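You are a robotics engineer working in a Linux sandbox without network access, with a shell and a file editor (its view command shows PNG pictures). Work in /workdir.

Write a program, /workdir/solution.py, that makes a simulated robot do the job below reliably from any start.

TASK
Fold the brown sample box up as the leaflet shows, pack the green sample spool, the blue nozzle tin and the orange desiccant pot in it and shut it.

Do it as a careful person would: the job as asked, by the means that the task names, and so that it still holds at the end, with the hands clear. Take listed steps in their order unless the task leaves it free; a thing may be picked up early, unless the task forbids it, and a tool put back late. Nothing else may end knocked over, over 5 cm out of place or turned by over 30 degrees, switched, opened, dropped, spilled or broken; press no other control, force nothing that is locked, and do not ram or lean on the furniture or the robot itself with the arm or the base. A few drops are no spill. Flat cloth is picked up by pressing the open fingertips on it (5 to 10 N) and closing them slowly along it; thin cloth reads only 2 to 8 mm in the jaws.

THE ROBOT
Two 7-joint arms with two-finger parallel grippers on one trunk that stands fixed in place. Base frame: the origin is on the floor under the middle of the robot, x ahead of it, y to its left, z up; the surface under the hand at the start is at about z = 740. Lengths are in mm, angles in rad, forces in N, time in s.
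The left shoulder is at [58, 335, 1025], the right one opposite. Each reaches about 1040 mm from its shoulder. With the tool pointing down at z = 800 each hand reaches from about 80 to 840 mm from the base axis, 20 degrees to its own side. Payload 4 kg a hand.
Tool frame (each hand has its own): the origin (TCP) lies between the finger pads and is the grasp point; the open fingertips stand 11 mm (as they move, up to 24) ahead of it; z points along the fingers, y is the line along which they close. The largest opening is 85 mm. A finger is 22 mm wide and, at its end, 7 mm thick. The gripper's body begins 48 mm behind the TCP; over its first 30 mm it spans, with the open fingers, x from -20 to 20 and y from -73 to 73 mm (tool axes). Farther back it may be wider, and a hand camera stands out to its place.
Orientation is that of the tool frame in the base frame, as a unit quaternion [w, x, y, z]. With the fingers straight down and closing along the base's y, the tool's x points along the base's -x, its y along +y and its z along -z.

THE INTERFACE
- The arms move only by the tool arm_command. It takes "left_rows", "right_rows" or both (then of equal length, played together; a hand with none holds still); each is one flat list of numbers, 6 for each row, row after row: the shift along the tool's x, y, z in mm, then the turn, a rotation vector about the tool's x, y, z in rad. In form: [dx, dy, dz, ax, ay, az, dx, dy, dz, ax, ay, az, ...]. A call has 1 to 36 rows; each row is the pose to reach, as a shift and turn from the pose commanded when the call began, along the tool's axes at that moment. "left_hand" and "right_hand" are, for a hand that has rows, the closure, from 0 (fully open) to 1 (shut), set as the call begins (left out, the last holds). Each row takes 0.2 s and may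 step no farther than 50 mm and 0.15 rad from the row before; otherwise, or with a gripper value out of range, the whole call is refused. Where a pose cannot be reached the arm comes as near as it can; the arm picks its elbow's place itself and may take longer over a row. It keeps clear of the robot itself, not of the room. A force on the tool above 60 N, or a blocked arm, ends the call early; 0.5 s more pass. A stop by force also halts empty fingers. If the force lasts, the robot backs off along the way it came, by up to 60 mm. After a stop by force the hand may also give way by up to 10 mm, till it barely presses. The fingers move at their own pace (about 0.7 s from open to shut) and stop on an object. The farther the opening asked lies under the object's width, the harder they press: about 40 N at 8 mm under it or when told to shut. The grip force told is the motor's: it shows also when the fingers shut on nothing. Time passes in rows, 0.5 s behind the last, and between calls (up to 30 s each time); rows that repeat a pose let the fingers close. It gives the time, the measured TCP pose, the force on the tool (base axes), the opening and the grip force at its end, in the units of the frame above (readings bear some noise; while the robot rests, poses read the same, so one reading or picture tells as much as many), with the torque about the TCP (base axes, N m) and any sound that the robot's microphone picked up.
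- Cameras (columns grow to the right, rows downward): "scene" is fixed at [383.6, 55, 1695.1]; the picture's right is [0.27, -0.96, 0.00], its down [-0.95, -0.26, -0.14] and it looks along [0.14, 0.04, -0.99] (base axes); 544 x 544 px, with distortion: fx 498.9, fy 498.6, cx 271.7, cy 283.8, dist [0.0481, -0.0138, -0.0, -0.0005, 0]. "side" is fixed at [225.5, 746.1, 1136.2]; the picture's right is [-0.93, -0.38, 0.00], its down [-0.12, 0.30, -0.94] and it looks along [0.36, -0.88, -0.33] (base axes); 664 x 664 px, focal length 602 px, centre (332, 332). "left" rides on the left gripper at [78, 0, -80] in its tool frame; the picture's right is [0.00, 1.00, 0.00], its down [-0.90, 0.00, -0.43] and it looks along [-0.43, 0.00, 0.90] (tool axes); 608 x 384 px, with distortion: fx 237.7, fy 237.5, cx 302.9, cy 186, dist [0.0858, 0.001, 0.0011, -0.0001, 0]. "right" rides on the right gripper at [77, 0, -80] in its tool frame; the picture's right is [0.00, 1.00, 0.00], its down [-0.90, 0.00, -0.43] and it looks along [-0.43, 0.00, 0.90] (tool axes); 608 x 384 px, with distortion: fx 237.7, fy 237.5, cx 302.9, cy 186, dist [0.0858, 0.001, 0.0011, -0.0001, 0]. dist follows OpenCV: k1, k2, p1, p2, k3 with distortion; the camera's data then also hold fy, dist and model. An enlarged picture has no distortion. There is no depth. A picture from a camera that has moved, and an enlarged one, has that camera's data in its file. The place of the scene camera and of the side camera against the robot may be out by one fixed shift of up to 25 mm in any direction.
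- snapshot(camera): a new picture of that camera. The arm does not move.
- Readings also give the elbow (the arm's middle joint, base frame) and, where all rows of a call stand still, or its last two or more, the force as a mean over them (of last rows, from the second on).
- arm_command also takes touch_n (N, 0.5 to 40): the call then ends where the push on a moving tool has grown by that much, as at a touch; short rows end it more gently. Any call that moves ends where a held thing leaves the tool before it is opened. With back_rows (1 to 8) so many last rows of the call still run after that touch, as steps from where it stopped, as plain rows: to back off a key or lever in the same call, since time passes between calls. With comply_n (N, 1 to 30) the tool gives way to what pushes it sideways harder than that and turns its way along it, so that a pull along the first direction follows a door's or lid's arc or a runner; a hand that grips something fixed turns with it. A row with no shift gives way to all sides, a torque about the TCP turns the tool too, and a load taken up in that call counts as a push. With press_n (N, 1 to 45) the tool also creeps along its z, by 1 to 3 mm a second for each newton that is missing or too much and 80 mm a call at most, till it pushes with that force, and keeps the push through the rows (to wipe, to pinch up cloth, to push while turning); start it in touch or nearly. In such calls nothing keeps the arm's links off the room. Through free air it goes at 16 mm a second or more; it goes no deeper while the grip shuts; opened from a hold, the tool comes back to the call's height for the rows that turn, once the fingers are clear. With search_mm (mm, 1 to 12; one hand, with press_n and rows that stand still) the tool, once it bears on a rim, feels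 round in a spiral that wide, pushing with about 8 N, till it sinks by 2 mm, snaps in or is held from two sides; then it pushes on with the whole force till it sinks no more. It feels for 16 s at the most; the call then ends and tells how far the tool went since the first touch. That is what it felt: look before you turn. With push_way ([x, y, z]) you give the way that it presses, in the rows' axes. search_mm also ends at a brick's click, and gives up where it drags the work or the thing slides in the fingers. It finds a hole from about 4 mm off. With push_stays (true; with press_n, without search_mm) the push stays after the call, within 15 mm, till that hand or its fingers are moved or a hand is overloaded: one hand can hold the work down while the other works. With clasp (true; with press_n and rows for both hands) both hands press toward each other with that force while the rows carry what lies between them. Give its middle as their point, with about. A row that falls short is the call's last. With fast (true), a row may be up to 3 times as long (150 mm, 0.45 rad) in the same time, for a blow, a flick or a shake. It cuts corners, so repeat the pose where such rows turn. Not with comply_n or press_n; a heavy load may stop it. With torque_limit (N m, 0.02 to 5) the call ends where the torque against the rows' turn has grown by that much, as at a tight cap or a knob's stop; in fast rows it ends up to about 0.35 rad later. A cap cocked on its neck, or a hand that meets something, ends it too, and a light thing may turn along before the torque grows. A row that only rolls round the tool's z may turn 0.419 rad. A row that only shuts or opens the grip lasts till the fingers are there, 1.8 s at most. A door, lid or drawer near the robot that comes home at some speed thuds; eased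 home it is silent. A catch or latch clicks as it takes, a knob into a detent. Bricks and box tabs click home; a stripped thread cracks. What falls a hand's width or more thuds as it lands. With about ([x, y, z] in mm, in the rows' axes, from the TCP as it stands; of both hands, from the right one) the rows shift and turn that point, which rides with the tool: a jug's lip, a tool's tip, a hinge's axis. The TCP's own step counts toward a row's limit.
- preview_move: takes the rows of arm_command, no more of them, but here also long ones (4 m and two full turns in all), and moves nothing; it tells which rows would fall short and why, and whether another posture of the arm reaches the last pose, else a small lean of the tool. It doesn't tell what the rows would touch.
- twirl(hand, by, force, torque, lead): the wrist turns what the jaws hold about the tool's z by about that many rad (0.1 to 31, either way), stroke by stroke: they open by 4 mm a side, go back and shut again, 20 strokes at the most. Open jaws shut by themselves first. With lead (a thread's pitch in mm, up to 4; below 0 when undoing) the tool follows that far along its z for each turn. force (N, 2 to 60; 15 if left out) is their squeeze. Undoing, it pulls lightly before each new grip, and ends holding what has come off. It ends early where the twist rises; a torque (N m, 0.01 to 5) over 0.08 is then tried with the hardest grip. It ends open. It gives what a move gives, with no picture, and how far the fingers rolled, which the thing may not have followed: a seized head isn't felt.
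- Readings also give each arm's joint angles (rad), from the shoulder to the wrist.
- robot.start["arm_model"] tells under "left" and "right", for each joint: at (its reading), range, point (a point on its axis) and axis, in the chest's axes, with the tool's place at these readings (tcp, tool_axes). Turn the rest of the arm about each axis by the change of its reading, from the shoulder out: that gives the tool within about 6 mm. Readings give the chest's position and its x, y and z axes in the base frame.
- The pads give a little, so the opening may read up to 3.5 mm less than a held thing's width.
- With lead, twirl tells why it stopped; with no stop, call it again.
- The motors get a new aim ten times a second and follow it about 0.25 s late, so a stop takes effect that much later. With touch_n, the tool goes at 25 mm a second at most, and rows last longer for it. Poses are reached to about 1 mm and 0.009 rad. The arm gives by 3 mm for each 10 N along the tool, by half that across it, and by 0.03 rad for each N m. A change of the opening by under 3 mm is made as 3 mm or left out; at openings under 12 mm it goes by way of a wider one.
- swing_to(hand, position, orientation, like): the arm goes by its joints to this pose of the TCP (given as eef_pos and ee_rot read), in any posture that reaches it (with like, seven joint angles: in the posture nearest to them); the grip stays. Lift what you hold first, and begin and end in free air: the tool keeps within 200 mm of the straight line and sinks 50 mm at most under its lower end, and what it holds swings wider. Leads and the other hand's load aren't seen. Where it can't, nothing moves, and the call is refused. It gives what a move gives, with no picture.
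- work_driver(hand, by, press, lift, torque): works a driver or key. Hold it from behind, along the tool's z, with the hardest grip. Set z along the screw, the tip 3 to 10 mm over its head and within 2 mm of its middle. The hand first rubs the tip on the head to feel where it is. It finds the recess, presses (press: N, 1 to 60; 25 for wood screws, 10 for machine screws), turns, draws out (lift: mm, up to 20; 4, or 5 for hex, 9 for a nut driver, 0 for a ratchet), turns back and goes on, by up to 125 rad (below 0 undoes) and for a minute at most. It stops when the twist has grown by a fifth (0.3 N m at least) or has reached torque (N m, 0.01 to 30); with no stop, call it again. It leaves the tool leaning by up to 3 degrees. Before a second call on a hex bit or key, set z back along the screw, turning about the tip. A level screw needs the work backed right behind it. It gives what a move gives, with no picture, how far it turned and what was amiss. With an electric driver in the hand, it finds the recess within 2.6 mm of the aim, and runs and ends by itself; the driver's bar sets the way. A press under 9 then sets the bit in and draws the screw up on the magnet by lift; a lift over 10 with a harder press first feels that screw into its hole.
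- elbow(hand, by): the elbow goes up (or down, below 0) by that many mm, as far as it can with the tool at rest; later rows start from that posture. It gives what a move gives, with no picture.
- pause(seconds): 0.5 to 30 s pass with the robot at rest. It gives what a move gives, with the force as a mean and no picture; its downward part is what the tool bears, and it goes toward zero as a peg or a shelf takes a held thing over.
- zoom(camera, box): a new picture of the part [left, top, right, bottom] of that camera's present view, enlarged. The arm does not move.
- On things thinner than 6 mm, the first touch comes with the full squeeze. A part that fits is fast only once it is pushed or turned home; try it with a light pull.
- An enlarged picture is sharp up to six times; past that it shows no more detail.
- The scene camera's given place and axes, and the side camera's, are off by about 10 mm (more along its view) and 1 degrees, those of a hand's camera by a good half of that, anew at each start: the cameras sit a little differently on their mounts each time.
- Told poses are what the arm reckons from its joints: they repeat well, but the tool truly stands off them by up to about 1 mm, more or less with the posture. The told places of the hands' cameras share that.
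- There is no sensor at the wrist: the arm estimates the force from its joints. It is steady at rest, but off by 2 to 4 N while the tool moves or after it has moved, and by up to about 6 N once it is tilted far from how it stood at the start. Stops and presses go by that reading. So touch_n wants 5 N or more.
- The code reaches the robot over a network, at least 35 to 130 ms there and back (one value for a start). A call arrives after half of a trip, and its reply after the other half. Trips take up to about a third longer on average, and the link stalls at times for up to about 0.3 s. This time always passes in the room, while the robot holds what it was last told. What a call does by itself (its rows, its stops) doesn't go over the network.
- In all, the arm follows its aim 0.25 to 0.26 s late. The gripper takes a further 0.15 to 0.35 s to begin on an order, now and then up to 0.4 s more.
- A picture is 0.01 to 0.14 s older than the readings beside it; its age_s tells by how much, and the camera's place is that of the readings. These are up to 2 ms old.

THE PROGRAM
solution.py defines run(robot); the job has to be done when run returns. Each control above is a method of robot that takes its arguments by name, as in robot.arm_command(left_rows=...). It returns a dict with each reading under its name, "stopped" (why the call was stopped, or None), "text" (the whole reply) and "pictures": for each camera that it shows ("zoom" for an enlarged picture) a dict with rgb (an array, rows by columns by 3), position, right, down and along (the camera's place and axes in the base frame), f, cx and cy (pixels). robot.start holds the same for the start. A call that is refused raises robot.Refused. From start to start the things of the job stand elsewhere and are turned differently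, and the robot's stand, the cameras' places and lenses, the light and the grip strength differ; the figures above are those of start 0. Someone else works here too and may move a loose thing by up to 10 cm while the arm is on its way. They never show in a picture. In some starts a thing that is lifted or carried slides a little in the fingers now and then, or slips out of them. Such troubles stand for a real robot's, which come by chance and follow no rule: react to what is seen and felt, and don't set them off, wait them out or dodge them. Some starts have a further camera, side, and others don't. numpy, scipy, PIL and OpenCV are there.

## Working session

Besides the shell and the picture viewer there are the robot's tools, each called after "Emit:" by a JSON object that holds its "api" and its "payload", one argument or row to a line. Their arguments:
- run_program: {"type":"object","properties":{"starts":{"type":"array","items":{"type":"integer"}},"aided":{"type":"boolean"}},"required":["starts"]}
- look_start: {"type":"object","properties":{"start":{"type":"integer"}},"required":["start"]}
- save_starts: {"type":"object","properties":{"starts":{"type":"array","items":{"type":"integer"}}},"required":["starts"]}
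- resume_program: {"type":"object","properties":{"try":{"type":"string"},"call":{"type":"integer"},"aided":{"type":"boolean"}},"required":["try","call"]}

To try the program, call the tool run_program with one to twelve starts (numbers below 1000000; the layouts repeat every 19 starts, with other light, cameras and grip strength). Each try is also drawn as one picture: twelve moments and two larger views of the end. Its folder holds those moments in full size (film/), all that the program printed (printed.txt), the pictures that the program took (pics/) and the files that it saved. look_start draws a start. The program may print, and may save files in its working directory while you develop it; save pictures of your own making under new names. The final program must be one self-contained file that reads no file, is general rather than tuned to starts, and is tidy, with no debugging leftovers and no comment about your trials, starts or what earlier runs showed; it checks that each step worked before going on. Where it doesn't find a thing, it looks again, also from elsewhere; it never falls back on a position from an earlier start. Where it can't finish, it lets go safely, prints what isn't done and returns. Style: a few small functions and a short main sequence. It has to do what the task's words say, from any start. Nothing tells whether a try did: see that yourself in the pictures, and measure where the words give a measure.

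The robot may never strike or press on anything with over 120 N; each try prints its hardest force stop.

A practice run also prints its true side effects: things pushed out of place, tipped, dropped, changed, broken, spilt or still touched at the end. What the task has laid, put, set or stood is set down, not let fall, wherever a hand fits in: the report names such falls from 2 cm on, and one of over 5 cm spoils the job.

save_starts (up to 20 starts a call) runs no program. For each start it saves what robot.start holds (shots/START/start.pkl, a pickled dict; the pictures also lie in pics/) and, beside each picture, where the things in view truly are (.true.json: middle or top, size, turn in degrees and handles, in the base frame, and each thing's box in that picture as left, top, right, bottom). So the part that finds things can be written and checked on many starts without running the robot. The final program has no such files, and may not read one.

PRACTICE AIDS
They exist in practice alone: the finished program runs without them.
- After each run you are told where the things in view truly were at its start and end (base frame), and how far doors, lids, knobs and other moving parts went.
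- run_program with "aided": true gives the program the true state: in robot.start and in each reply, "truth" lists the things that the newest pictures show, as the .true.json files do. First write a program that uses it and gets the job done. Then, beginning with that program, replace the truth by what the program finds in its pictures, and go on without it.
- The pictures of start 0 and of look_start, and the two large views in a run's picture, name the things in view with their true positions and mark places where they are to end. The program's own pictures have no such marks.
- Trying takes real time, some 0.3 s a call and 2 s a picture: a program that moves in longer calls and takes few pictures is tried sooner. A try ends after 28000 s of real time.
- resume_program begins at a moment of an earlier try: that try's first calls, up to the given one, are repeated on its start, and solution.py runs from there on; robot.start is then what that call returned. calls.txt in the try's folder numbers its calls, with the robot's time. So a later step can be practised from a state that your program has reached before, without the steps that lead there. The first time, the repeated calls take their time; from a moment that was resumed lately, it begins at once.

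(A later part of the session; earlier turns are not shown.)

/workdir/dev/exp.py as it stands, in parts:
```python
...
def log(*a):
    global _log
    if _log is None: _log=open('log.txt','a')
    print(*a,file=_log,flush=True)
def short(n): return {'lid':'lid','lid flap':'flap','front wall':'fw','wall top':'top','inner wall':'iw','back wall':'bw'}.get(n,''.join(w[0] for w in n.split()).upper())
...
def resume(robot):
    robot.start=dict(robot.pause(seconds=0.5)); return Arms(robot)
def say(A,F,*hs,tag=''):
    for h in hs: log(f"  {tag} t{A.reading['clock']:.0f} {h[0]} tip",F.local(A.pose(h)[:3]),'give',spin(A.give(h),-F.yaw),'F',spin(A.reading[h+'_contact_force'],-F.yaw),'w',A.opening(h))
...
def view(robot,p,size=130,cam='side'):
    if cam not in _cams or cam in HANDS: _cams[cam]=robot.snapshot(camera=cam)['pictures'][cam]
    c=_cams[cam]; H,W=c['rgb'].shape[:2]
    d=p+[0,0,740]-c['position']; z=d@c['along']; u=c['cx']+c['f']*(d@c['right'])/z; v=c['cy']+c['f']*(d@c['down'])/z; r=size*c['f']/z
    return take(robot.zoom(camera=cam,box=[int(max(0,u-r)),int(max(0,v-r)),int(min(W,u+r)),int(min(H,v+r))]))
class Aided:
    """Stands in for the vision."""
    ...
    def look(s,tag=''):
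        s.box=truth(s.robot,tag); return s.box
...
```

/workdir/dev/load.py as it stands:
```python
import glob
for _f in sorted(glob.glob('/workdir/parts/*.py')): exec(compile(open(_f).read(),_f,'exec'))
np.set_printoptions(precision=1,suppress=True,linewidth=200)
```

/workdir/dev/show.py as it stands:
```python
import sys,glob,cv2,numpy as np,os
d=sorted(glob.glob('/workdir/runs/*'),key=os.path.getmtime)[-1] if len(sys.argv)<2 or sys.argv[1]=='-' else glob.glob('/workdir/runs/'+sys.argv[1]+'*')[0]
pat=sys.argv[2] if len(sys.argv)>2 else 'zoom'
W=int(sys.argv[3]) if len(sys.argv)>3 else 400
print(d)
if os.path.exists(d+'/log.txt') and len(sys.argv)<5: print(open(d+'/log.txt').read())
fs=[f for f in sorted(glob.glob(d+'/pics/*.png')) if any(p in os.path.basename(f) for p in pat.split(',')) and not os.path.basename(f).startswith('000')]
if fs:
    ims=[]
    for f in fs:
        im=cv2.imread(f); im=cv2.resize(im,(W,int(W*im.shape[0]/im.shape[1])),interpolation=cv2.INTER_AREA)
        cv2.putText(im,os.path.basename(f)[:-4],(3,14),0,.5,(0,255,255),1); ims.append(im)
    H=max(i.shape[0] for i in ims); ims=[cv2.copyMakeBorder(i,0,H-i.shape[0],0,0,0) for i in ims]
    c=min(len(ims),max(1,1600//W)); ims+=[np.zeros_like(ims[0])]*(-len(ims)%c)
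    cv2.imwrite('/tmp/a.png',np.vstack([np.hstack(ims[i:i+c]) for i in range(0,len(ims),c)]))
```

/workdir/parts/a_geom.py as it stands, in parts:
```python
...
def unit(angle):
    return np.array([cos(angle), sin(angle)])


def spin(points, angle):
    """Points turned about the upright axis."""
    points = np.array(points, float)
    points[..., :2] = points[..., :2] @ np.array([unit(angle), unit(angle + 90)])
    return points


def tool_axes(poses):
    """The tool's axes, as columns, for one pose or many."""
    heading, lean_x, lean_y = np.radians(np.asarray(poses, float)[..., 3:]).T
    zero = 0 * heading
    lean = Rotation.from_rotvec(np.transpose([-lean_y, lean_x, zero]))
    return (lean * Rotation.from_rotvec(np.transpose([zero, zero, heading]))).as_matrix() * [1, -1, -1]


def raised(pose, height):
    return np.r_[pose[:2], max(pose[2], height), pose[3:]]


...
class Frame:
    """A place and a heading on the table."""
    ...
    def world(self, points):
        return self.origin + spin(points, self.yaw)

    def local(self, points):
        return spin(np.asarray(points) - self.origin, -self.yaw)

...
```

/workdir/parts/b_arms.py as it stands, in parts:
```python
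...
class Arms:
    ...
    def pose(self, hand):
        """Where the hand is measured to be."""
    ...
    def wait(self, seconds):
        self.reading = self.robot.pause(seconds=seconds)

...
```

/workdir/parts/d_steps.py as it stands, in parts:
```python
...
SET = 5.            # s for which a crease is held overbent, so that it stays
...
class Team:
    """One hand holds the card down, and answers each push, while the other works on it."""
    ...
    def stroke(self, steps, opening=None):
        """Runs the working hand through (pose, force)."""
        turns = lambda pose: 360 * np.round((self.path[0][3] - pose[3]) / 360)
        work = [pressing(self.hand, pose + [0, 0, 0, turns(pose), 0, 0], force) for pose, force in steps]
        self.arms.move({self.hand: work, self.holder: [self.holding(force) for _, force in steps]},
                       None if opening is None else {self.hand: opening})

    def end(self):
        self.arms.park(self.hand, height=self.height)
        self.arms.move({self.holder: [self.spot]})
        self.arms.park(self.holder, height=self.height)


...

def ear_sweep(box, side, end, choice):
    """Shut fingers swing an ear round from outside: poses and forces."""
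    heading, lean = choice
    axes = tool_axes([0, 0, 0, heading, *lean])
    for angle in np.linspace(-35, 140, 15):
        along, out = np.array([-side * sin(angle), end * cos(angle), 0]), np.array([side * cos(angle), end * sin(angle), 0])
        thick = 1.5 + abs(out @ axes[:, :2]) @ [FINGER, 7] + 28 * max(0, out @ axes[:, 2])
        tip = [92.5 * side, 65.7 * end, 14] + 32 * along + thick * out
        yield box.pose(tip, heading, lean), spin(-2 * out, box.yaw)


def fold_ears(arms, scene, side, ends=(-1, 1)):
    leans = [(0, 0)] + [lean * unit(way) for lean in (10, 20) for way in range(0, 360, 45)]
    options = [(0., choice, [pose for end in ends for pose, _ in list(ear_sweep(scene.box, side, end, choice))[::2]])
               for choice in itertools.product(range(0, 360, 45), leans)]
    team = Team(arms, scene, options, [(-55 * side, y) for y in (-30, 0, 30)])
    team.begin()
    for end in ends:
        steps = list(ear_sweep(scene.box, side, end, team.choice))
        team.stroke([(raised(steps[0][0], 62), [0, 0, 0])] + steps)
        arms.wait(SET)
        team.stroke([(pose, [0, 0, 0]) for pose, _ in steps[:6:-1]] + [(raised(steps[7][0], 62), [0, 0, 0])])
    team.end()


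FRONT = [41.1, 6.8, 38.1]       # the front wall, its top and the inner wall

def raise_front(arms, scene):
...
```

View /workdir/runs/038_start10/film.png

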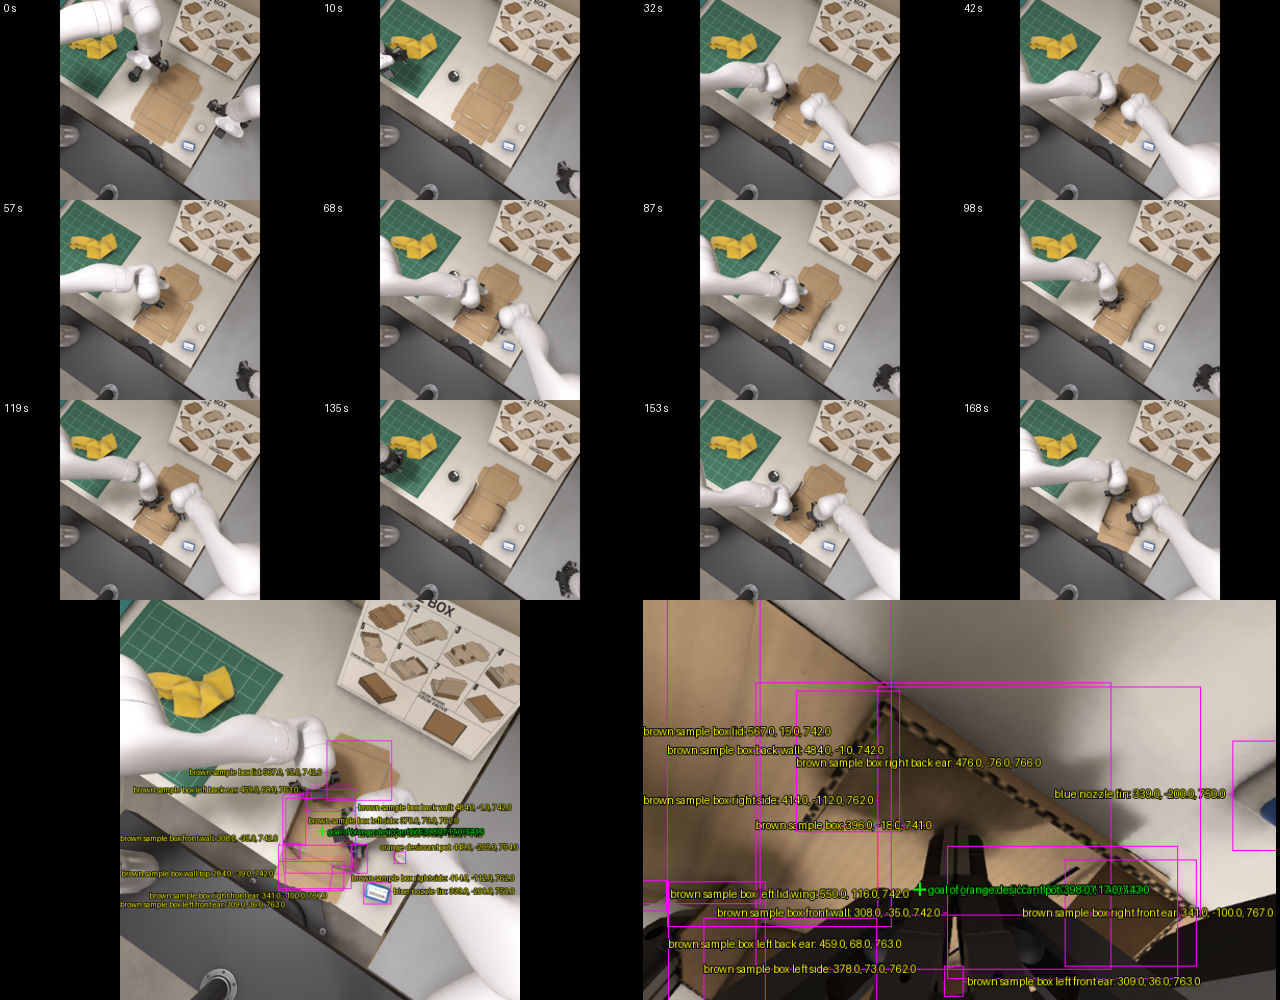

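```bash
cd /workdir && cat > dev/off.py <<'EOF'
from exp import *
class FakeArms:
    def __getattr__(s,n): raise SystemError
class FS:
    def __init__(s,box,obs=()): s.box=box; s.obs=np.array(list(obs)+[[0,0,-999,1]],float)
    def obstacles(s): return s.obs
EOF
cat > /tmp/t.py <<'EOF'
import sys; sys.path.insert(0,'/workdir/dev')
from off import *
import load,time
S=FS(Frame(416,4,-88),[[490,235,12,30],[339,-200,10,35],[449,-205,14,20.]])
def begin(s,*a):
    print(s.hand,s.choice,s.holder,S.box.local(s.spot[:3]),s.spot[3]-S.box.yaw,spin(s.spot[4:],-S.box.yaw)); raise SystemError
Team.begin=begin
for side in (1,-1):
    t=time.time()
    try: fold_ears(FakeArms(),S,side)
    except SystemError: print(time.time()-t)
EOF
python /tmp/t.py
```

```text
right (45, (0, 0)) left [-55.    0.    4.4] 135.0 [-7.1  7.1]
0.8302550315856934
left (135, (0, 0)) right [55.  -0.   4.4] 45.0 [7.1 7.1]
0.828040361404419
```

View /workdir/runs/038_start10/film/10_153s.png

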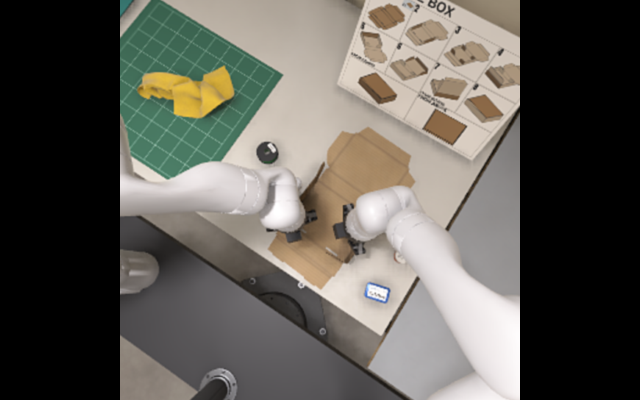

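```bash
cd /workdir && cat > solution.py <<'EOF'
import sys; sys.path.insert(0,'/workdir/dev')
from exp import *
def run(robot):
    A=resume(robot); S=Aided(robot); F=S.box
    mv=A.move
    def move(*a,**k):
        mv(*a,**k); say(A,F,*a[0]); log(view(robot,F.world([0,0,40]),170).get('brown sample box',{}).get('centre'))
    A.move=move
    fold_ears(A,S,-1,(-1,)); S.look()
EOF
```

```text
(no output)
```

Emit:
{"api": "resume_program", "payload": {
  "try": "038_start10",
  "call": 48,
  "aided": true
}}

```text
start 10: the program ran to its end; ended at 167 s after 21 calls; force stops 0; side effects: none; picture: runs/039_start10/film.png
truly, at the start (base frame, mm): brown sample box middle [417.0, 4.0, 741.0], turned -88.0 degrees; green sample spool middle [490.0, 235.0, 752.0], turned 70.0 degrees; brown sample box inside top [419.0, 4.0, 743.0], turned -88.0 degrees; blue nozzle tin middle [339.0, -200.0, 750.0], turned 106.0 degrees; orange desiccant pot middle [449.0, -205.0, 754.0], turned -25.0 degrees; brown sample box left back ear middle [502.0, 119.0, 741.0], turned to 0.0 degrees (shut 90.0, open 0.0); brown sample box left lid wing middle [590.0, 112.0, 741.0], turned to 0.0 degrees (shut 90.0, open 0.0); brown sample box left side middle [413.0, 116.0, 741.0], turned to 0.0 degrees (shut 90.0, open 0.0); brown sample box right back ear middle [510.0, -105.0, 741.0], turned to 0.0 degrees (shut 90.0, open 0.0); brown sample box back wall middle [507.0, 7.0, 741.0], turned to -0.0 degrees (shut 90.0, open 0.0); brown sample box lid middle [591.0, 10.0, 741.0], turned to -0.0 degrees (shut 90.0, open 0.0); brown sample box right side middle [421.0, -108.0, 741.0], turned to 0.0 degrees (shut 90.0, open 0.0); brown sample box right lid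 wing middle [597.0, -92.0, 741.0], turned to 0.0 degrees (shut 90.0, open 0.0); brown sample box lid flap middle [671.0, 13.0, 741.0], turned to 0.0 degrees (shut 90.0, open 0.0); brown sample box right front ear middle [329.0, -111.0, 741.0], turned to -0.0 degrees (shut 90.0, open 0.0); brown sample box left front ear middle [322.0, 113.0, 741.0], turned to -0.0 degrees (shut 90.0, open 0.0)
truly, at the end (base frame, mm): brown sample box middle [415.0, 2.0, 741.0], turned -87.0 degrees; green sample spool middle [490.0, 235.0, 752.0], turned 70.0 degrees; brown sample box inside top [417.0, 2.0, 743.0], turned -87.0 degrees; blue nozzle tin middle [339.0, -200.0, 750.0], turned 106.0 degrees; orange desiccant pot middle [449.0, -205.0, 754.0], turned -25.0 degrees; yellow cloth middle [512.0, 529.0, 758.0], its own corners [[441.0, 600.0, 743.0], [511.0, 522.0, 743.0], [637.0, 484.0, 743.0], [444.0, 516.0, 743.0]], 25% lying open; planet carrier middle [569.0, -546.0, 758.0], turned -81.0 degrees; brown sample box left side middle [410.0, 98.0, 762.0], turned to 77.5 degrees (shut 90.0, open 0.0); brown sample box right side middle [421.0, -94.0, 762.0], turned to 78.2 degrees (shut 90.0, open 0.0); ring gear middle [529.0, -672.0, 754.0], turned -108.0 degrees; brown sample box right front ear middle [350.0, -73.0, 767.0], turned to 81.3 degrees (shut 90.0, open 0.0); brown sample box left front ear middle [345.0, 69.0, 767.0], turned to 88.3 degrees (shut 90.0, open 0.0); brown sample box left back ear middle [498.0, 107.0, 760.0], turned to -12.0 degrees (shut 90.0, open 0.0); brown sample box right back ear middle [486.0, -67.0, 766.0], turned to 86.6 degrees (shut 90.0, open 0.0); brown sample box left lid wing middle [586.0, 113.0, 742.0], turned to -0.0 degrees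 (shut 90.0, open 0.0); brown sample box right lid wing middle [598.0, -91.0, 742.0], turned to -0.0 degrees (shut 90.0, open 0.0)
truly, parts that move: brown sample box left back ear turns from 90 (shut) to 0 (open) degrees: 0 at the start, -27.9 to 0.1 on the way, -12 at the end; brown sample box left lid wing turns from 90 (shut) to 0 (open) degrees: 0 at the start, 0 to 0 on the way, -0 at the end; brown sample box left side turns from 90 (shut) to 0 (open) degrees: 0 at the start, 0 to 146.4 on the way, 77.5 at the end; brown sample box right back ear turns from 90 (shut) to 0 (open) degrees: 0 at the start, -28.2 to 149.5 on the way, 86.6 at the end; brown sample box back wall turns from 90 (shut) to 0 (open) degrees: -0 at the start, -0 to 0.3 on the way, 0 at the end; brown sample box lid turns from 90 (shut) to 0 (open) degrees: -0 at the start, -0.2 to -0 on the way, -0 at the end; brown sample box right side turns from 90 (shut) to 0 (open) degrees: 0 at the start, 0 to 146.6 on the way, 78.2 at the end; brown sample box right lid wing turns from 90 (shut) to 0 (open) degrees: 0 at the start, 0 to 0 on the way, -0 at the end
```

```bash
cd /workdir && python dev/show.py - zoom 400
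```

```text
/workdir/runs/039_start10
 BOX [416.0, 4.0, 741.0] -88.0 0 LBE=-12 LFE=-12 LS=85 RBE=87 RFE=81 RS=78
   t140 r tip [54.3 28.9 93.5] give [-0.7 -1.1 -1.5] F [-0.8  0.3  0.9] w 0.0
[416.0, 4.0, 741.0]
   t142 r tip [54.6 29.4  2.2] give [-4.4  5.3 18. ] F [-0.4  0.7 37.1] w 0.0
[416.0, 4.0, 741.0]
   t146 l tip [-124.   -83.3   94.2] give [-2.   0.8 -0.8] F [-0.5  2.1  0.8] w 0.0
[416.0, 4.0, 741.0]
   t150 l tip [-63.5 -48.5  13.7] give [-1.2  0.8 -0.3] F [0.6 1.4 2.6] w 0.0
   t150 r tip [57.8 30.5  2.3] give [-2.4  7.5 18.5] F [ 2.   3.7 36.5] w 0.0
[416.0, 0.0, 741.0]
   t159 l tip [-76.2 -96.4  60.9] give [-0.3  0.3 -1.1] F [-0.8  1.5  2.5] w 0.0
   t159 r tip [57.6 30.3  2.3] give [-1.4  6.2 18.1] F [ 3.6  1.  37.8] w 0.0
[416.0, 1.0, 741.0]
   t162 l tip [-399.3  -53.4  169.4] give [-1.2 -1.3 -0.6] F [-0.4  1.1  0.6] w 0.0
[416.0, 1.0, 741.0]
   t163 r tip [56.  29.1  2.8] give [ 1.  -0.9  0.3] F [-0.4  0.5  5. ] w 0.0
[415.0, 2.0, 741.0]
   t166 r tip [402.6 -80.3 170.2] give [ 1.1 -0.3  0.2] F [-1.2  1.5  0.7] w 0.0
[415.0, 2.0, 741.0]
 BOX [415.0, 2.0, 741.0] -87.0 0 LBE=-12 LFE=88 LS=78 RBE=87 RFE=81 RS=78
```

View /tmp/a.png

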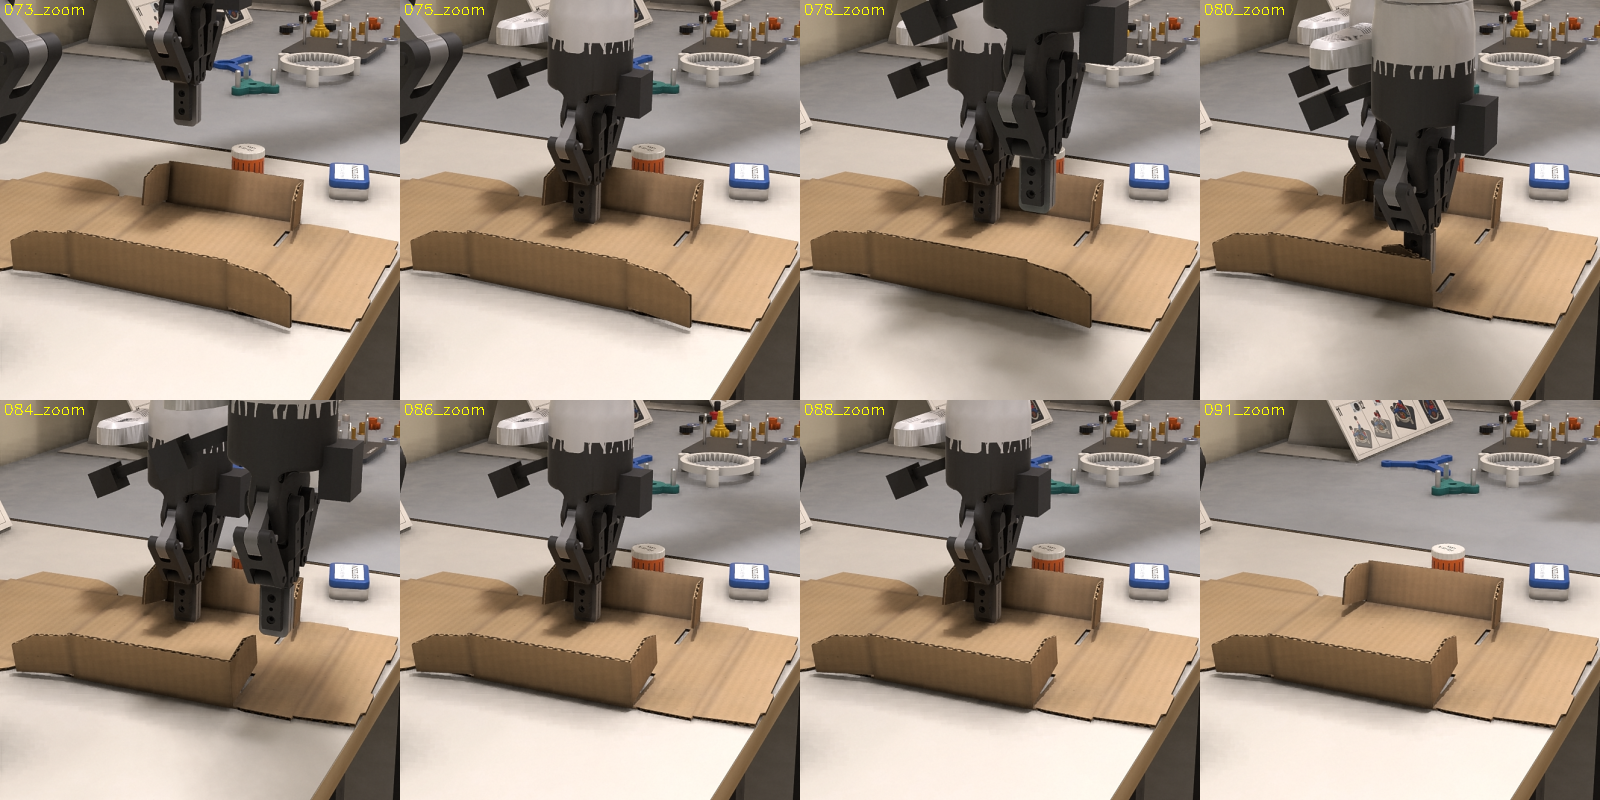

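```bash
cd /workdir && grep snapshot runs/038_start10/calls.txt | tr '\n' ';'; cat > solution.py <<'EOF'
import sys; sys.path.insert(0,'/workdir/dev')
from exp import *
def run(robot):
    A=resume(robot); S=Aided(robot); F=S.box
    for side,tests in ((-1,[(-1,14,180,(0,0)),(1,6,180,(0,0))]),(1,[(-1,7,0,(0,-10)),(1,7,0,(0,10))])):
        def sweep(end,z,heading,lean):
            axes = tool_axes([0, 0, 0, heading, *lean])
            for angle in np.linspace(-30, 140, 18):
                along, out = np.array([-side * sin(angle), end * cos(angle), 0]), np.array([side * cos(angle), end * sin(angle), 0])
                thick = 1.5 + abs(out @ axes[:, :2]) @ [FINGER, 7]
                yield F.pose([92.5 * side, 65.7 * end, z] + 32 * along + thick * out, heading, lean), np.zeros(3)
        T=Team(A,S,[(0,0,[p for t in tests for p,_ in list(sweep(*t))[::2]])],[(-50*side,0)]); log(T.hand,T.spot); T.begin()
        for t in tests:
            st=list(sweep(*t)); T.stroke([(raised(st[0][0],62),[0,0,0])]+st[:3]); log(t)
            for i in range(3,18,3):
                T.stroke(st[i:i+3]); tr=view(robot,F.world([70*side,60*t[0],20]),100,'side' if side<0 else 'scene'); say(A,F,T.hand); log('    ',i*10-10,{short(n):v['now'] for n,v in tr.items() if 'side' in n and 'now' in v or 'ear' in n and 'now' in v})
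            A.wait(5); T.stroke(st[:8:-1]+[(raised(st[9][0],62),[0,0,0])]); S.look('after')
        T.end(); F=S.look()
EOF
```

```text
3 4.9 s snapshot;20 51.8 s snapshot;35 91.7 s snapshot;48 135.0 s snapshot;
```

Emit:
{"api": "resume_program", "payload": {
  "try": "038_start10",
  "call": 35,
  "aided": true
}}

```text
start 10: the program ran to its end; ended at 197 s after 74 calls; force stops 0; side effects: none; picture: runs/040_start10/film.png
truly, at the start (base frame, mm): brown sample box middle [417.0, 4.0, 741.0], turned -88.0 degrees; green sample spool middle [490.0, 235.0, 752.0], turned 70.0 degrees; brown sample box inside top [419.0, 4.0, 743.0], turned -88.0 degrees; blue nozzle tin middle [339.0, -200.0, 750.0], turned 106.0 degrees; orange desiccant pot middle [449.0, -205.0, 754.0], turned -25.0 degrees; brown sample box left back ear middle [502.0, 119.0, 741.0], turned to 0.0 degrees (shut 90.0, open 0.0); brown sample box left lid wing middle [590.0, 112.0, 741.0], turned to 0.0 degrees (shut 90.0, open 0.0); brown sample box left side middle [413.0, 116.0, 741.0], turned to 0.0 degrees (shut 90.0, open 0.0); brown sample box right back ear middle [510.0, -105.0, 741.0], turned to 0.0 degrees (shut 90.0, open 0.0); brown sample box back wall middle [507.0, 7.0, 741.0], turned to -0.0 degrees (shut 90.0, open 0.0); brown sample box lid middle [591.0, 10.0, 741.0], turned to -0.0 degrees (shut 90.0, open 0.0); brown sample box right side middle [421.0, -108.0, 741.0], turned to 0.0 degrees (shut 90.0, open 0.0); brown sample box right lid wing middle [597.0, -92.0, 741.0], turned to 0.0 degrees (shut 90.0, open 0.0); brown sample box lid flap middle [671.0, 13.0, 741.0], turned to 0.0 degrees (shut 90.0, open 0.0); brown sample box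 right front ear middle [329.0, -111.0, 741.0], turned to -0.0 degrees (shut 90.0, open 0.0); brown sample box left front ear middle [322.0, 113.0, 741.0], turned to -0.0 degrees (shut 90.0, open 0.0)
truly, at the end (base frame, mm): brown sample box middle [415.0, 4.0, 741.0], turned -88.0 degrees; green sample spool middle [490.0, 235.0, 752.0], turned 70.0 degrees; brown sample box inside top [417.0, 4.0, 743.0], turned -88.0 degrees; blue nozzle tin middle [339.0, -200.0, 750.0], turned 106.0 degrees; orange desiccant pot middle [449.0, -205.0, 754.0], turned -25.0 degrees; yellow cloth middle [512.0, 529.0, 758.0], its own corners [[441.0, 600.0, 743.0], [511.0, 522.0, 743.0], [637.0, 484.0, 743.0], [444.0, 516.0, 743.0]], 25% lying open; planet carrier middle [569.0, -546.0, 758.0], turned -81.0 degrees; brown sample box left side middle [412.0, 98.0, 762.0], turned to 80.7 degrees (shut 90.0, open 0.0); brown sample box right side middle [419.0, -91.0, 762.0], turned to 81.6 degrees (shut 90.0, open 0.0); ring gear middle [529.0, -672.0, 754.0], turned -108.0 degrees; brown sample box left front ear middle [343.0, 71.0, 766.0], turned to 80.8 degrees (shut 90.0, open 0.0); brown sample box right front ear middle [347.0, -68.0, 765.0], turned to 79.1 degrees (shut 90.0, open 0.0); brown sample box left back ear middle [482.0, 78.0, 765.0], turned to 82.3 degrees (shut 90.0, open 0.0); brown sample box right back ear middle [487.0, -66.0, 765.0], turned to 82.5 degrees (shut 90.0, open 0.0); brown sample box left lid wing middle [589.0, 112.0, 742.0], turned to -0.0 degrees (shut 90.0, open 0.0); brown sample box right lid wing middle [596.0, -93.0, 742.0], turned to -0.0 degrees (shut 90.0, open 0.0)
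truly, parts that move: brown sample box left back ear turns from 90 (shut) to 0 (open) degrees: 0 at the start, -27.9 to 141.4 on the way, 82.3 at the end; brown sample box left lid wing turns from 90 (shut) to 0 (open) degrees: 0 at the start, 0 to 0 on the way, -0 at the end; brown sample box left side turns from 90 (shut) to 0 (open) degrees: 0 at the start, 0 to 146.4 on the way, 80.7 at the end; brown sample box right back ear turns from 90 (shut) to 0 (open) degrees: 0 at the start, -28.2 to 141.9 on the way, 82.5 at the end; brown sample box back wall turns from 90 (shut) to 0 (open) degrees: -0 at the start, -0 to 0.2 on the way, 0.1 at the end; brown sample box lid turns from 90 (shut) to 0 (open) degrees: -0 at the start, -0.1 to -0 on the way, -0.1 at the end; brown sample box right side turns from 90 (shut) to 0 (open) degrees: 0 at the start, 0 to 146.6 on the way, 81.6 at the end; brown sample box right lid wing turns from 90 (shut) to 0 (open) degrees: 0 at the start, 0 to 0 on the way, -0 at the end
```

```bash
cd /workdir && python dev/show.py - none 400
```

```text
/workdir/runs/040_start10
 BOX [416.0, 4.0, 741.0] -88.0 0 LBE=-12 LFE=-12 LS=85 RBE=-12 RFE=-12 RS=85
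left [417.7 -46.    4.4 -88.    0.3 -10. ]
(-1, 14, 180, (0, 0))
   t106 l tip [ -96.6 -101.3   14.1] give [-1.6 -0.7  0.1] F [0.1 0.2 0.6] w 0.0
     20 {'LFE': 15.2, 'RS': 85.1, 'RFE': -12.4, 'RBE': -12.4, 'LS': 89.7, 'LBE': -12.1}
   t108 l tip [-78.3 -97.8  14.5] give [-1.4 -0.9  0.5] F [-1.8  0.3  0.8] w 0.0
     50 {'LFE': 47.1, 'RS': 85.1, 'RFE': -12.4, 'LS': 92.1, 'RBE': -12.4, 'LBE': -12.1}
   t109 l tip [-63.7 -81.8  14.2] give [-0.9 -0.4  0.2] F [ 0.7 -0.   0.9] w 0.0
     80 {'LFE': 86.4, 'RS': 85.1, 'LS': 91.6, 'RFE': -12.4, 'RBE': -12.4, 'LBE': -12.1}
   t110 l tip [-59.2 -66.3  14.6] give [-0.8 -0.4  0.6] F [ 1.  -0.3  0.6] w 0.0
     110 {'LFE': 117.0, 'RS': 85.1, 'LS': 88.3, 'RFE': -12.4, 'RBE': -12.4, 'LBE': -12.1}
   t112 l tip [-61.5 -50.3  13.9] give [-0.6  0.2 -0.1] F [2.4 0.5 0. ] w 0.0
     140 {'LFE': 139.8, 'RS': 85.1, 'LS': 83.8, 'RFE': -12.4, 'RBE': -12.4, 'LBE': -12.1}
after BOX [416.0, 4.0, 741.0] -88.0 0 LBE=-12 LFE=81 LS=80 RBE=-12 RFE=-12 RS=85
(1, 6, 180, (0, 0))
   t124 l tip [-95.8 100.4   6.3] give [-0.9 -0.2  0.3] F [0.3 1.8 0.7] w 0.0
     20 {'LBE': 16.2, 'RS': 85.1, 'RFE': -12.4, 'LS': 89.8, 'RBE': -12.4, 'LFE': 80.9}
   t126 l tip [-78.3  96.5   5.8] give [-1.4 -0.5 -0.2] F [-0.7  0.9  0.1] w 0.0
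     50 {'LBE': 50.5, 'RS': 85.1, 'LS': 92.0, 'RFE': -12.4, 'RBE': -12.4, 'LFE': 80.9}
   t127 l tip [-63.4  80.9   6.4] give [-0.6 -0.5  0.4] F [-0.2  1.7  1.4] w 0.0
     80 {'LBE': 89.6, 'RS': 85.1, 'LS': 92.2, 'RFE': -12.4, 'RBE': -12.4, 'LFE': 80.9}
   t128 l tip [-59.2  65.9   6.6] give [-0.8  0.   0.6] F [0.1 1.3 1.2] w 0.0
     110 {'LBE': 120.3, 'RS': 85.1, 'LS': 89.4, 'RFE': -12.4, 'RBE': -12.4, 'LFE': 80.9}
   t130 l tip [-61.7  50.1   6.3] give [-0.8 -0.4  0.3] F [0.5 1.2 1.1] w 0.0
     140 {'LBE': 141.4, 'RS': 85.1, 'LS': 83.5, 'RFE': -12.4, 'RBE': -12.4, 'LFE': 80.9}
after BOX [416.0, 4.0, 741.0] -88.0 0 LBE=82 LFE=81 LS=81 RBE=-12 RFE=-12 RS=85
 BOX [416.0, 4.0, 741.0] -88.0 0 LBE=82 LFE=81 LS=81 RBE=-12 RFE=-12 RS=85
right [414.3  54.    2.5  92.    0.    0. ]
(-1, 7, 0, (0, -10))
   t156 r tip [  96.2 -102.8    7.2] give [ 1.3 -2.2  0.2] F [-0.4  0.4  1.2] w 0.0
     20 {'RFE': 15.2, 'LS': 80.7, 'LFE': 80.9, 'LBE': 82.3, 'RS': 87.2, 'RBE': -12.4}
   t158 r tip [ 78.  -99.3   7.2] give [ 1.2 -2.4  0.2] F [ 0.2 -0.8  0.3] w 0.0
     50 {'RFE': 46.0, 'LS': 80.7, 'LFE': 80.9, 'LBE': 82.3, 'RS': 88.5, 'RBE': -12.4}
   t160 r tip [ 64.1 -84.1   6.9] give [ 1.3 -2.8 -0.1] F [ 0.5 -1.3  1.9] w 0.0
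     80 {'RFE': 80.4, 'LS': 80.7, 'LFE': 80.9, 'LBE': 82.3, 'RS': 88.1, 'RBE': -12.3}
   t162 r tip [ 59.6 -68.3   6.5] give [ 1.2 -2.5 -0.5] F [-0.3 -3.5  0.5] w 0.0
     110 {'RFE': 110.0, 'LS': 80.7, 'LFE': 80.9, 'LBE': 82.3, 'RS': 87.2, 'RBE': -12.3}
   t163 r tip [ 61.8 -53.1   6.1] give [ 0.8 -2.7 -0.9] F [-0.3 -2.   0.9] w 0.0
     140 {'RFE': 136.1, 'LS': 80.7, 'RS': 85.2, 'LFE': 80.9, 'LBE': 82.3, 'RBE': -12.3}
after BOX [416.0, 3.0, 741.0] -88.0 0 LBE=82 LFE=81 LS=81 RBE=-12 RFE=79 RS=82
(1, 7, 0, (0, 10))
   t175 r tip [95.8 98.6  6.5] give [ 0.9 -2.  -0.5] F [1.5 1.2 0.6] w 0.0
     20 {'RBE': 18.7, 'LS': 80.7, 'LFE': 80.8, 'LBE': 82.3, 'RS': 87.4, 'RFE': 79.1}
   t176 r tip [76.9 94.3  6.3] give [-0.  -2.6 -0.7] F [-0.4  1.2  0.6] w 0.0
     50 {'RBE': 53.3, 'LS': 80.7, 'LFE': 80.8, 'LBE': 82.3, 'RS': 89.2, 'RFE': 79.1}
   t178 r tip [63.5 78.5  6.6] give [ 0.8 -2.8 -0.4] F [-0.3  3.2  1.6] w 0.0
     80 {'RBE': 88.2, 'LS': 80.7, 'LFE': 80.8, 'LBE': 82.3, 'RS': 87.7, 'RFE': 79.1}
   t179 r tip [59.1 63.   6.8] give [ 0.7 -2.8 -0.2] F [-1.7  2.2  1.2] w 0.0
     110 {'RBE': 117.9, 'LS': 80.7, 'LFE': 80.8, 'LBE': 82.3, 'RS': 85.3, 'RFE': 79.1}
   t180 r tip [61.8 47.9  6.4] give [ 0.8 -2.5 -0.6] F [-2.7  3.1  2.5] w 0.0
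     140 {'RBE': 141.9, 'LS': 80.7, 'RS': 83.5, 'LFE': 80.8, 'LBE': 82.3, 'RFE': 79.1}
after BOX [416.0, 3.0, 741.0] -88.0 0 LBE=82 LFE=81 LS=81 RBE=82 RFE=79 RS=82
 BOX [415.0, 4.0, 741.0] -88.0 0 LBE=82 LFE=81 LS=81 RBE=82 RFE=79 RS=82
```

```bash
cd /workdir
python - <<'EOF'
s=open('/workdir/parts/d_steps.py').read()
a=s.index("def ear_sweep"); b=s.index("def fold_ears")
s=s[:a]+'''def ear_sweep(box, side, end, choice):
    """Poses that swing an ear round; the fingers roll toward its root, so as not to drag the side in."""
    heading, lean = choice
    axes = tool_axes([0, 0, 0, heading, *lean])
    for angle in np.linspace(-35, 140, 15):
        along, out = np.array([[-side * sin(angle), end * cos(angle), 0], [side * cos(angle), end * sin(angle), 0]])
        thick = 1.5 + abs(out @ axes[:, :2]) @ [FINGER, 7] + 25 * max(0, out @ axes[:, 2])
        radius = np.interp(angle, [10, 90, 140], [43, 27, 25])
        yield box.pose([92.5 * side, 65.7 * end, 12] + radius * along + thick * out, heading, lean)


'''+s[b:]
a=s.index("def fold_ears"); b=s.index("FRONT = ")
s=s[:a]+'''def fold_ears(arms, scene, side, ends=(-1, 1)):
    leans = [(0, 0)] + [lean * unit(way) for lean in (10, 20) for way in range(0, 360, 45)]
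    options = [(0., choice, [pose for end in ends for pose in list(ear_sweep(scene.box, side, end, choice))[::2]])
               for choice in itertools.product(range(0, 360, 45), leans)]
    team = Team(arms, scene, options, [(-50 * side, y) for y in (-25, 0, 25)])
    team.begin()
    for end in ends:
        poses = list(ear_sweep(scene.box, side, end, team.choice))
        team.glide([raised(poses[0], 62)] + poses)
        arms.wait(SET)
        team.glide(poses[:6:-1] + [raised(poses[7], 62)])
    team.end()


'''+s[b:]
s=s.replace('''    def end(self):''','''    def glide(self, poses):
        self.stroke([(pose, np.zeros(3)) for pose in poses])

    def end(self):''')
open('/workdir/parts/d_steps.py','w').write(s)
EOF
cat > solution.py <<'EOF'
import sys; sys.path.insert(0,'/workdir/dev')
from exp import *
def run(robot):
    A=resume(robot); S=Aided(robot); F=S.box
    gl=Team.glide
    def glide(T,poses):
        if len(poses)<15: return gl(T,poses)
        log(T.choice)
        gl(T,poses[:5])
        for i in range(5,16,3):
            gl(T,poses[i:i+3]); tr=view(robot,F.world([0,0,20]),150,'side'); log('    ',i,{short(n):v['now'] for n,v in tr.items() if 'side' in n and 'now' in v or 'ear' in n and 'now' in v})
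    Team.glide=glide
    for side in (1,-1): fold_ears(A,S,side); S.look('ears')
    raise_front(A,S); S.look('front'); view(robot,S.box.world([0,0,20]),150)
EOF
```

```text
(no output)
```

Emit:
{"api": "resume_program", "payload": {
  "try": "038_start10",
  "call": 35,
  "aided": true
}}

```text
start 10: the program ran to its end; ended at 238 s after 80 calls; force stops 0; side effects: none; picture: runs/041_start10/film.png
truly, at the start (base frame, mm): brown sample box middle [417.0, 4.0, 741.0], turned -88.0 degrees; green sample spool middle [490.0, 235.0, 752.0], turned 70.0 degrees; brown sample box inside top [419.0, 4.0, 743.0], turned -88.0 degrees; blue nozzle tin middle [339.0, -200.0, 750.0], turned 106.0 degrees; orange desiccant pot middle [449.0, -205.0, 754.0], turned -25.0 degrees; brown sample box left back ear middle [502.0, 119.0, 741.0], turned to 0.0 degrees (shut 90.0, open 0.0); brown sample box left lid wing middle [590.0, 112.0, 741.0], turned to 0.0 degrees (shut 90.0, open 0.0); brown sample box left side middle [413.0, 116.0, 741.0], turned to 0.0 degrees (shut 90.0, open 0.0); brown sample box right back ear middle [510.0, -105.0, 741.0], turned to 0.0 degrees (shut 90.0, open 0.0); brown sample box back wall middle [507.0, 7.0, 741.0], turned to -0.0 degrees (shut 90.0, open 0.0); brown sample box lid middle [591.0, 10.0, 741.0], turned to -0.0 degrees (shut 90.0, open 0.0); brown sample box right side middle [421.0, -108.0, 741.0], turned to 0.0 degrees (shut 90.0, open 0.0); brown sample box right lid wing middle [597.0, -92.0, 741.0], turned to 0.0 degrees (shut 90.0, open 0.0); brown sample box lid flap middle [671.0, 13.0, 741.0], turned to 0.0 degrees (shut 90.0, open 0.0); brown sample box right front ear middle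 [329.0, -111.0, 741.0], turned to -0.0 degrees (shut 90.0, open 0.0); brown sample box left front ear middle [322.0, 113.0, 741.0], turned to -0.0 degrees (shut 90.0, open 0.0)
truly, at the end (base frame, mm): brown sample box middle [414.0, 4.0, 741.0], turned -88.0 degrees; green sample spool middle [490.0, 235.0, 752.0], turned 70.0 degrees; brown sample box inside top [416.0, 4.0, 743.0], turned -88.0 degrees; blue nozzle tin middle [339.0, -200.0, 750.0], turned 106.0 degrees; orange desiccant pot middle [449.0, -205.0, 754.0], turned -25.0 degrees; yellow cloth middle [512.0, 529.0, 758.0], its own corners [[441.0, 600.0, 743.0], [511.0, 522.0, 743.0], [637.0, 484.0, 743.0], [444.0, 516.0, 743.0]], 25% lying open; planet carrier middle [569.0, -546.0, 758.0], turned -81.0 degrees; brown sample box left side middle [411.0, 101.0, 762.0], turned to 75.8 degrees (shut 90.0, open 0.0); brown sample box right side middle [418.0, -92.0, 762.0], turned to 76.4 degrees (shut 90.0, open 0.0); ring gear middle [529.0, -672.0, 754.0], turned -108.0 degrees; brown sample box left front ear middle [341.0, 74.0, 768.0], turned to 79.5 degrees (shut 90.0, open 0.0); brown sample box right front ear middle [346.0, -70.0, 767.0], turned to 78.3 degrees (shut 90.0, open 0.0); brown sample box left back ear middle [479.0, 80.0, 767.0], turned to 86.3 degrees (shut 90.0, open 0.0); brown sample box right back ear middle [484.0, -67.0, 767.0], turned to 87.4 degrees (shut 90.0, open 0.0); brown sample box left lid wing middle [587.0, 113.0, 742.0], turned to -0.0 degrees (shut 90.0, open 0.0); brown sample box inner wall middle [310.0, 0.0, 797.0], turned to 7.7 degrees (shut 90.0, open 0.0)
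truly, parts that move: brown sample box left back ear turns from 90 (shut) to 0 (open) degrees: 0 at the start, -12.1 to 149.2 on the way, 86.3 at the end; brown sample box left lid wing turns from 90 (shut) to 0 (open) degrees: 0 at the start, 0 to 0 on the way, -0 at the end; brown sample box left side turns from 90 (shut) to 0 (open) degrees: 0 at the start, 0 to 89.9 on the way, 75.8 at the end; brown sample box right back ear turns from 90 (shut) to 0 (open) degrees: 0 at the start, -12.4 to 150.5 on the way, 87.4 at the end; brown sample box back wall turns from 90 (shut) to 0 (open) degrees: -0 at the start, -0 to 0.4 on the way, 0.1 at the end; brown sample box lid turns from 90 (shut) to 0 (open) degrees: -0 at the start, -0.4 to -0 on the way, -0.2 at the end; brown sample box right side turns from 90 (shut) to 0 (open) degrees: 0 at the start, 0 to 89.5 on the way, 76.4 at the end; brown sample box right lid wing turns from 90 (shut) to 0 (open) degrees: 0 at the start, 0 to 0 on the way, -0 at the end
```

```bash
cd /workdir && python dev/show.py - none 400; tail -2 $(ls -d runs/* | tail -1)/calls.txt
```

```text
/workdir/runs/041_start10
 BOX [416.0, 4.0, 741.0] -88.0 0 LBE=-12 LFE=-12 LS=85 RBE=-12 RFE=-12 RS=85
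(45, (0, 0))
     5 {'RFE': 43.2, 'LS': 84.9, 'LBE': -12.1, 'LFE': -12.1, 'RS': 89.3, 'RBE': -12.4}
     8 {'RFE': 76.4, 'LS': 84.9, 'RS': 89.4, 'LBE': -12.1, 'LFE': -12.1, 'RBE': -12.4}
     11 {'RFE': 108.1, 'LS': 84.9, 'RS': 87.8, 'LBE': -12.1, 'LFE': -12.1, 'RBE': -12.4}
     14 {'RFE': 134.8, 'LS': 84.9, 'RS': 84.7, 'LBE': -12.1, 'LFE': -12.1, 'RBE': -12.4}
(45, (0, 0))
     5 {'RBE': 42.1, 'LS': 84.9, 'LBE': -12.1, 'RS': 89.5, 'LFE': -12.1, 'RFE': 78.4}
     8 {'RBE': 83.2, 'LS': 84.9, 'RS': 89.4, 'LBE': -12.1, 'LFE': -12.1, 'RFE': 78.4}
     11 {'RBE': 127.9, 'LS': 84.9, 'RS': 85.9, 'LBE': -12.1, 'LFE': -12.1, 'RFE': 78.4}
     14 {'RBE': 150.4, 'LS': 84.9, 'RS': 77.4, 'LBE': -12.1, 'LFE': -12.1, 'RFE': 78.4}
ears BOX [416.0, 4.0, 741.0] -88.0 0 LBE=-12 LFE=-12 LS=85 RBE=88 RFE=78 RS=76
(135, (0, 0))
     5 {'LFE': 44.7, 'RS': 76.5, 'RBE': 87.5, 'RFE': 78.3, 'LS': 89.9, 'LBE': -12.0}
     8 {'LFE': 80.6, 'RS': 76.5, 'RBE': 87.5, 'RFE': 78.3, 'LS': 89.9, 'LBE': -12.0}
     11 {'LFE': 114.7, 'RS': 76.5, 'RBE': 87.5, 'RFE': 78.3, 'LS': 88.7, 'LBE': -12.0}
     14 {'LFE': 137.5, 'RS': 76.5, 'LS': 82.9, 'RBE': 87.5, 'RFE': 78.3, 'LBE': -12.0}
(135, (0, 0))
     5 {'LBE': 38.6, 'RS': 76.5, 'RBE': 87.5, 'RFE': 78.3, 'LS': 88.7, 'LFE': 79.5}
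     8 {'LBE': 77.0, 'RS': 76.5, 'RBE': 87.5, 'RFE': 78.3, 'LS': 89.1, 'LFE': 79.5}
     11 {'LBE': 125.1, 'RS': 76.5, 'RBE': 87.5, 'LS': 86.7, 'RFE': 78.3, 'LFE': 79.5}
     14 {'LBE': 148.8, 'RS': 76.5, 'LS': 77.6, 'RBE': 87.5, 'RFE': 78.3, 'LFE': 79.5}
ears BOX [415.0, 4.0, 741.0] -88.0 0 LBE=86 LFE=80 LS=76 RBE=88 RFE=78 RS=76
front BOX [414.0, 4.0, 741.0] -88.0 0 iw=8 LBE=86 LFE=80 LS=76 RBE=87 RFE=78 RS=76

114 237.6 s snapshot
115 237.7 s zoom
```

```bash
cd /workdir && python - <<'EOF'
s=open('/workdir/parts/d_steps.py').read()
s=s.replace("abs(out @ axes[:, :2]) @ [FINGER, 7] + 25","FINGER * abs(out @ axes[:, :2]).sum() + 25").replace("[43, 27, 25]","[43, 28, 28]")
s=s.replace('''        team.glide(poses[:6:-1] + [raised(poses[7], 62)])
''','''        team.glide(poses[:6:-1] + [raised(poses[7], 62)])
    team.glide(side_nudge(scene.box, side, team.choice))
    arms.wait(SET)
    team.glide(side_nudge(scene.box, side, team.choice)[1::-1])
''')
s=s.replace('''def fold_ears(''','''def side_nudge(box, side, choice):
    """Poses that set a side upright again from outside."""
    axes = tool_axes([0, 0, 0, choice[0], *choice[1]])
    thick = abs(axes[0, :2]) @ [FINGER, 8] + 13 * max(0, side * axes[0, 2])
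    return [box.pose([side * (x + thick), 0, z], *choice) for x, z in ((112, 62), (112, 30), (91, 30))]


def fold_ears(''')
s+='''

def drawback(opening):
    """How far the open fingertips stand behind the shut ones."""
    return 57 * (cos(5.9) - np.sqrt(1 - (opening / 114 - sin(5.9)) ** 2))


def straddling(crease, choice, place, opening, lean):
    """The pose of open jaws, leaning outward, whose inner pad ends at place, (out, up) from the crease."""
    spot, heading, aside = choice
    out, up = place + opening / 2 * unit(-lean) - drawback(opening) * unit(90 - lean)
    return crease.pose([out, spot, up], heading, (lean, aside))
'''
open('/workdir/parts/d_steps.py','w').write(s)
EOF
cat > solution.py <<'EOF'
import sys; sys.path.insert(0,'/workdir/dev')
from exp import *
def run(robot):
    A=resume(robot); S=Aided(robot); F=S.box
    for side in (1,-1): fold_ears(A,S,side); S.look('ears')
    raise_front(A,S); S.look('front'); view(robot,S.box.world([0,0,20]),150)
EOF
```

```text
(no output)
```

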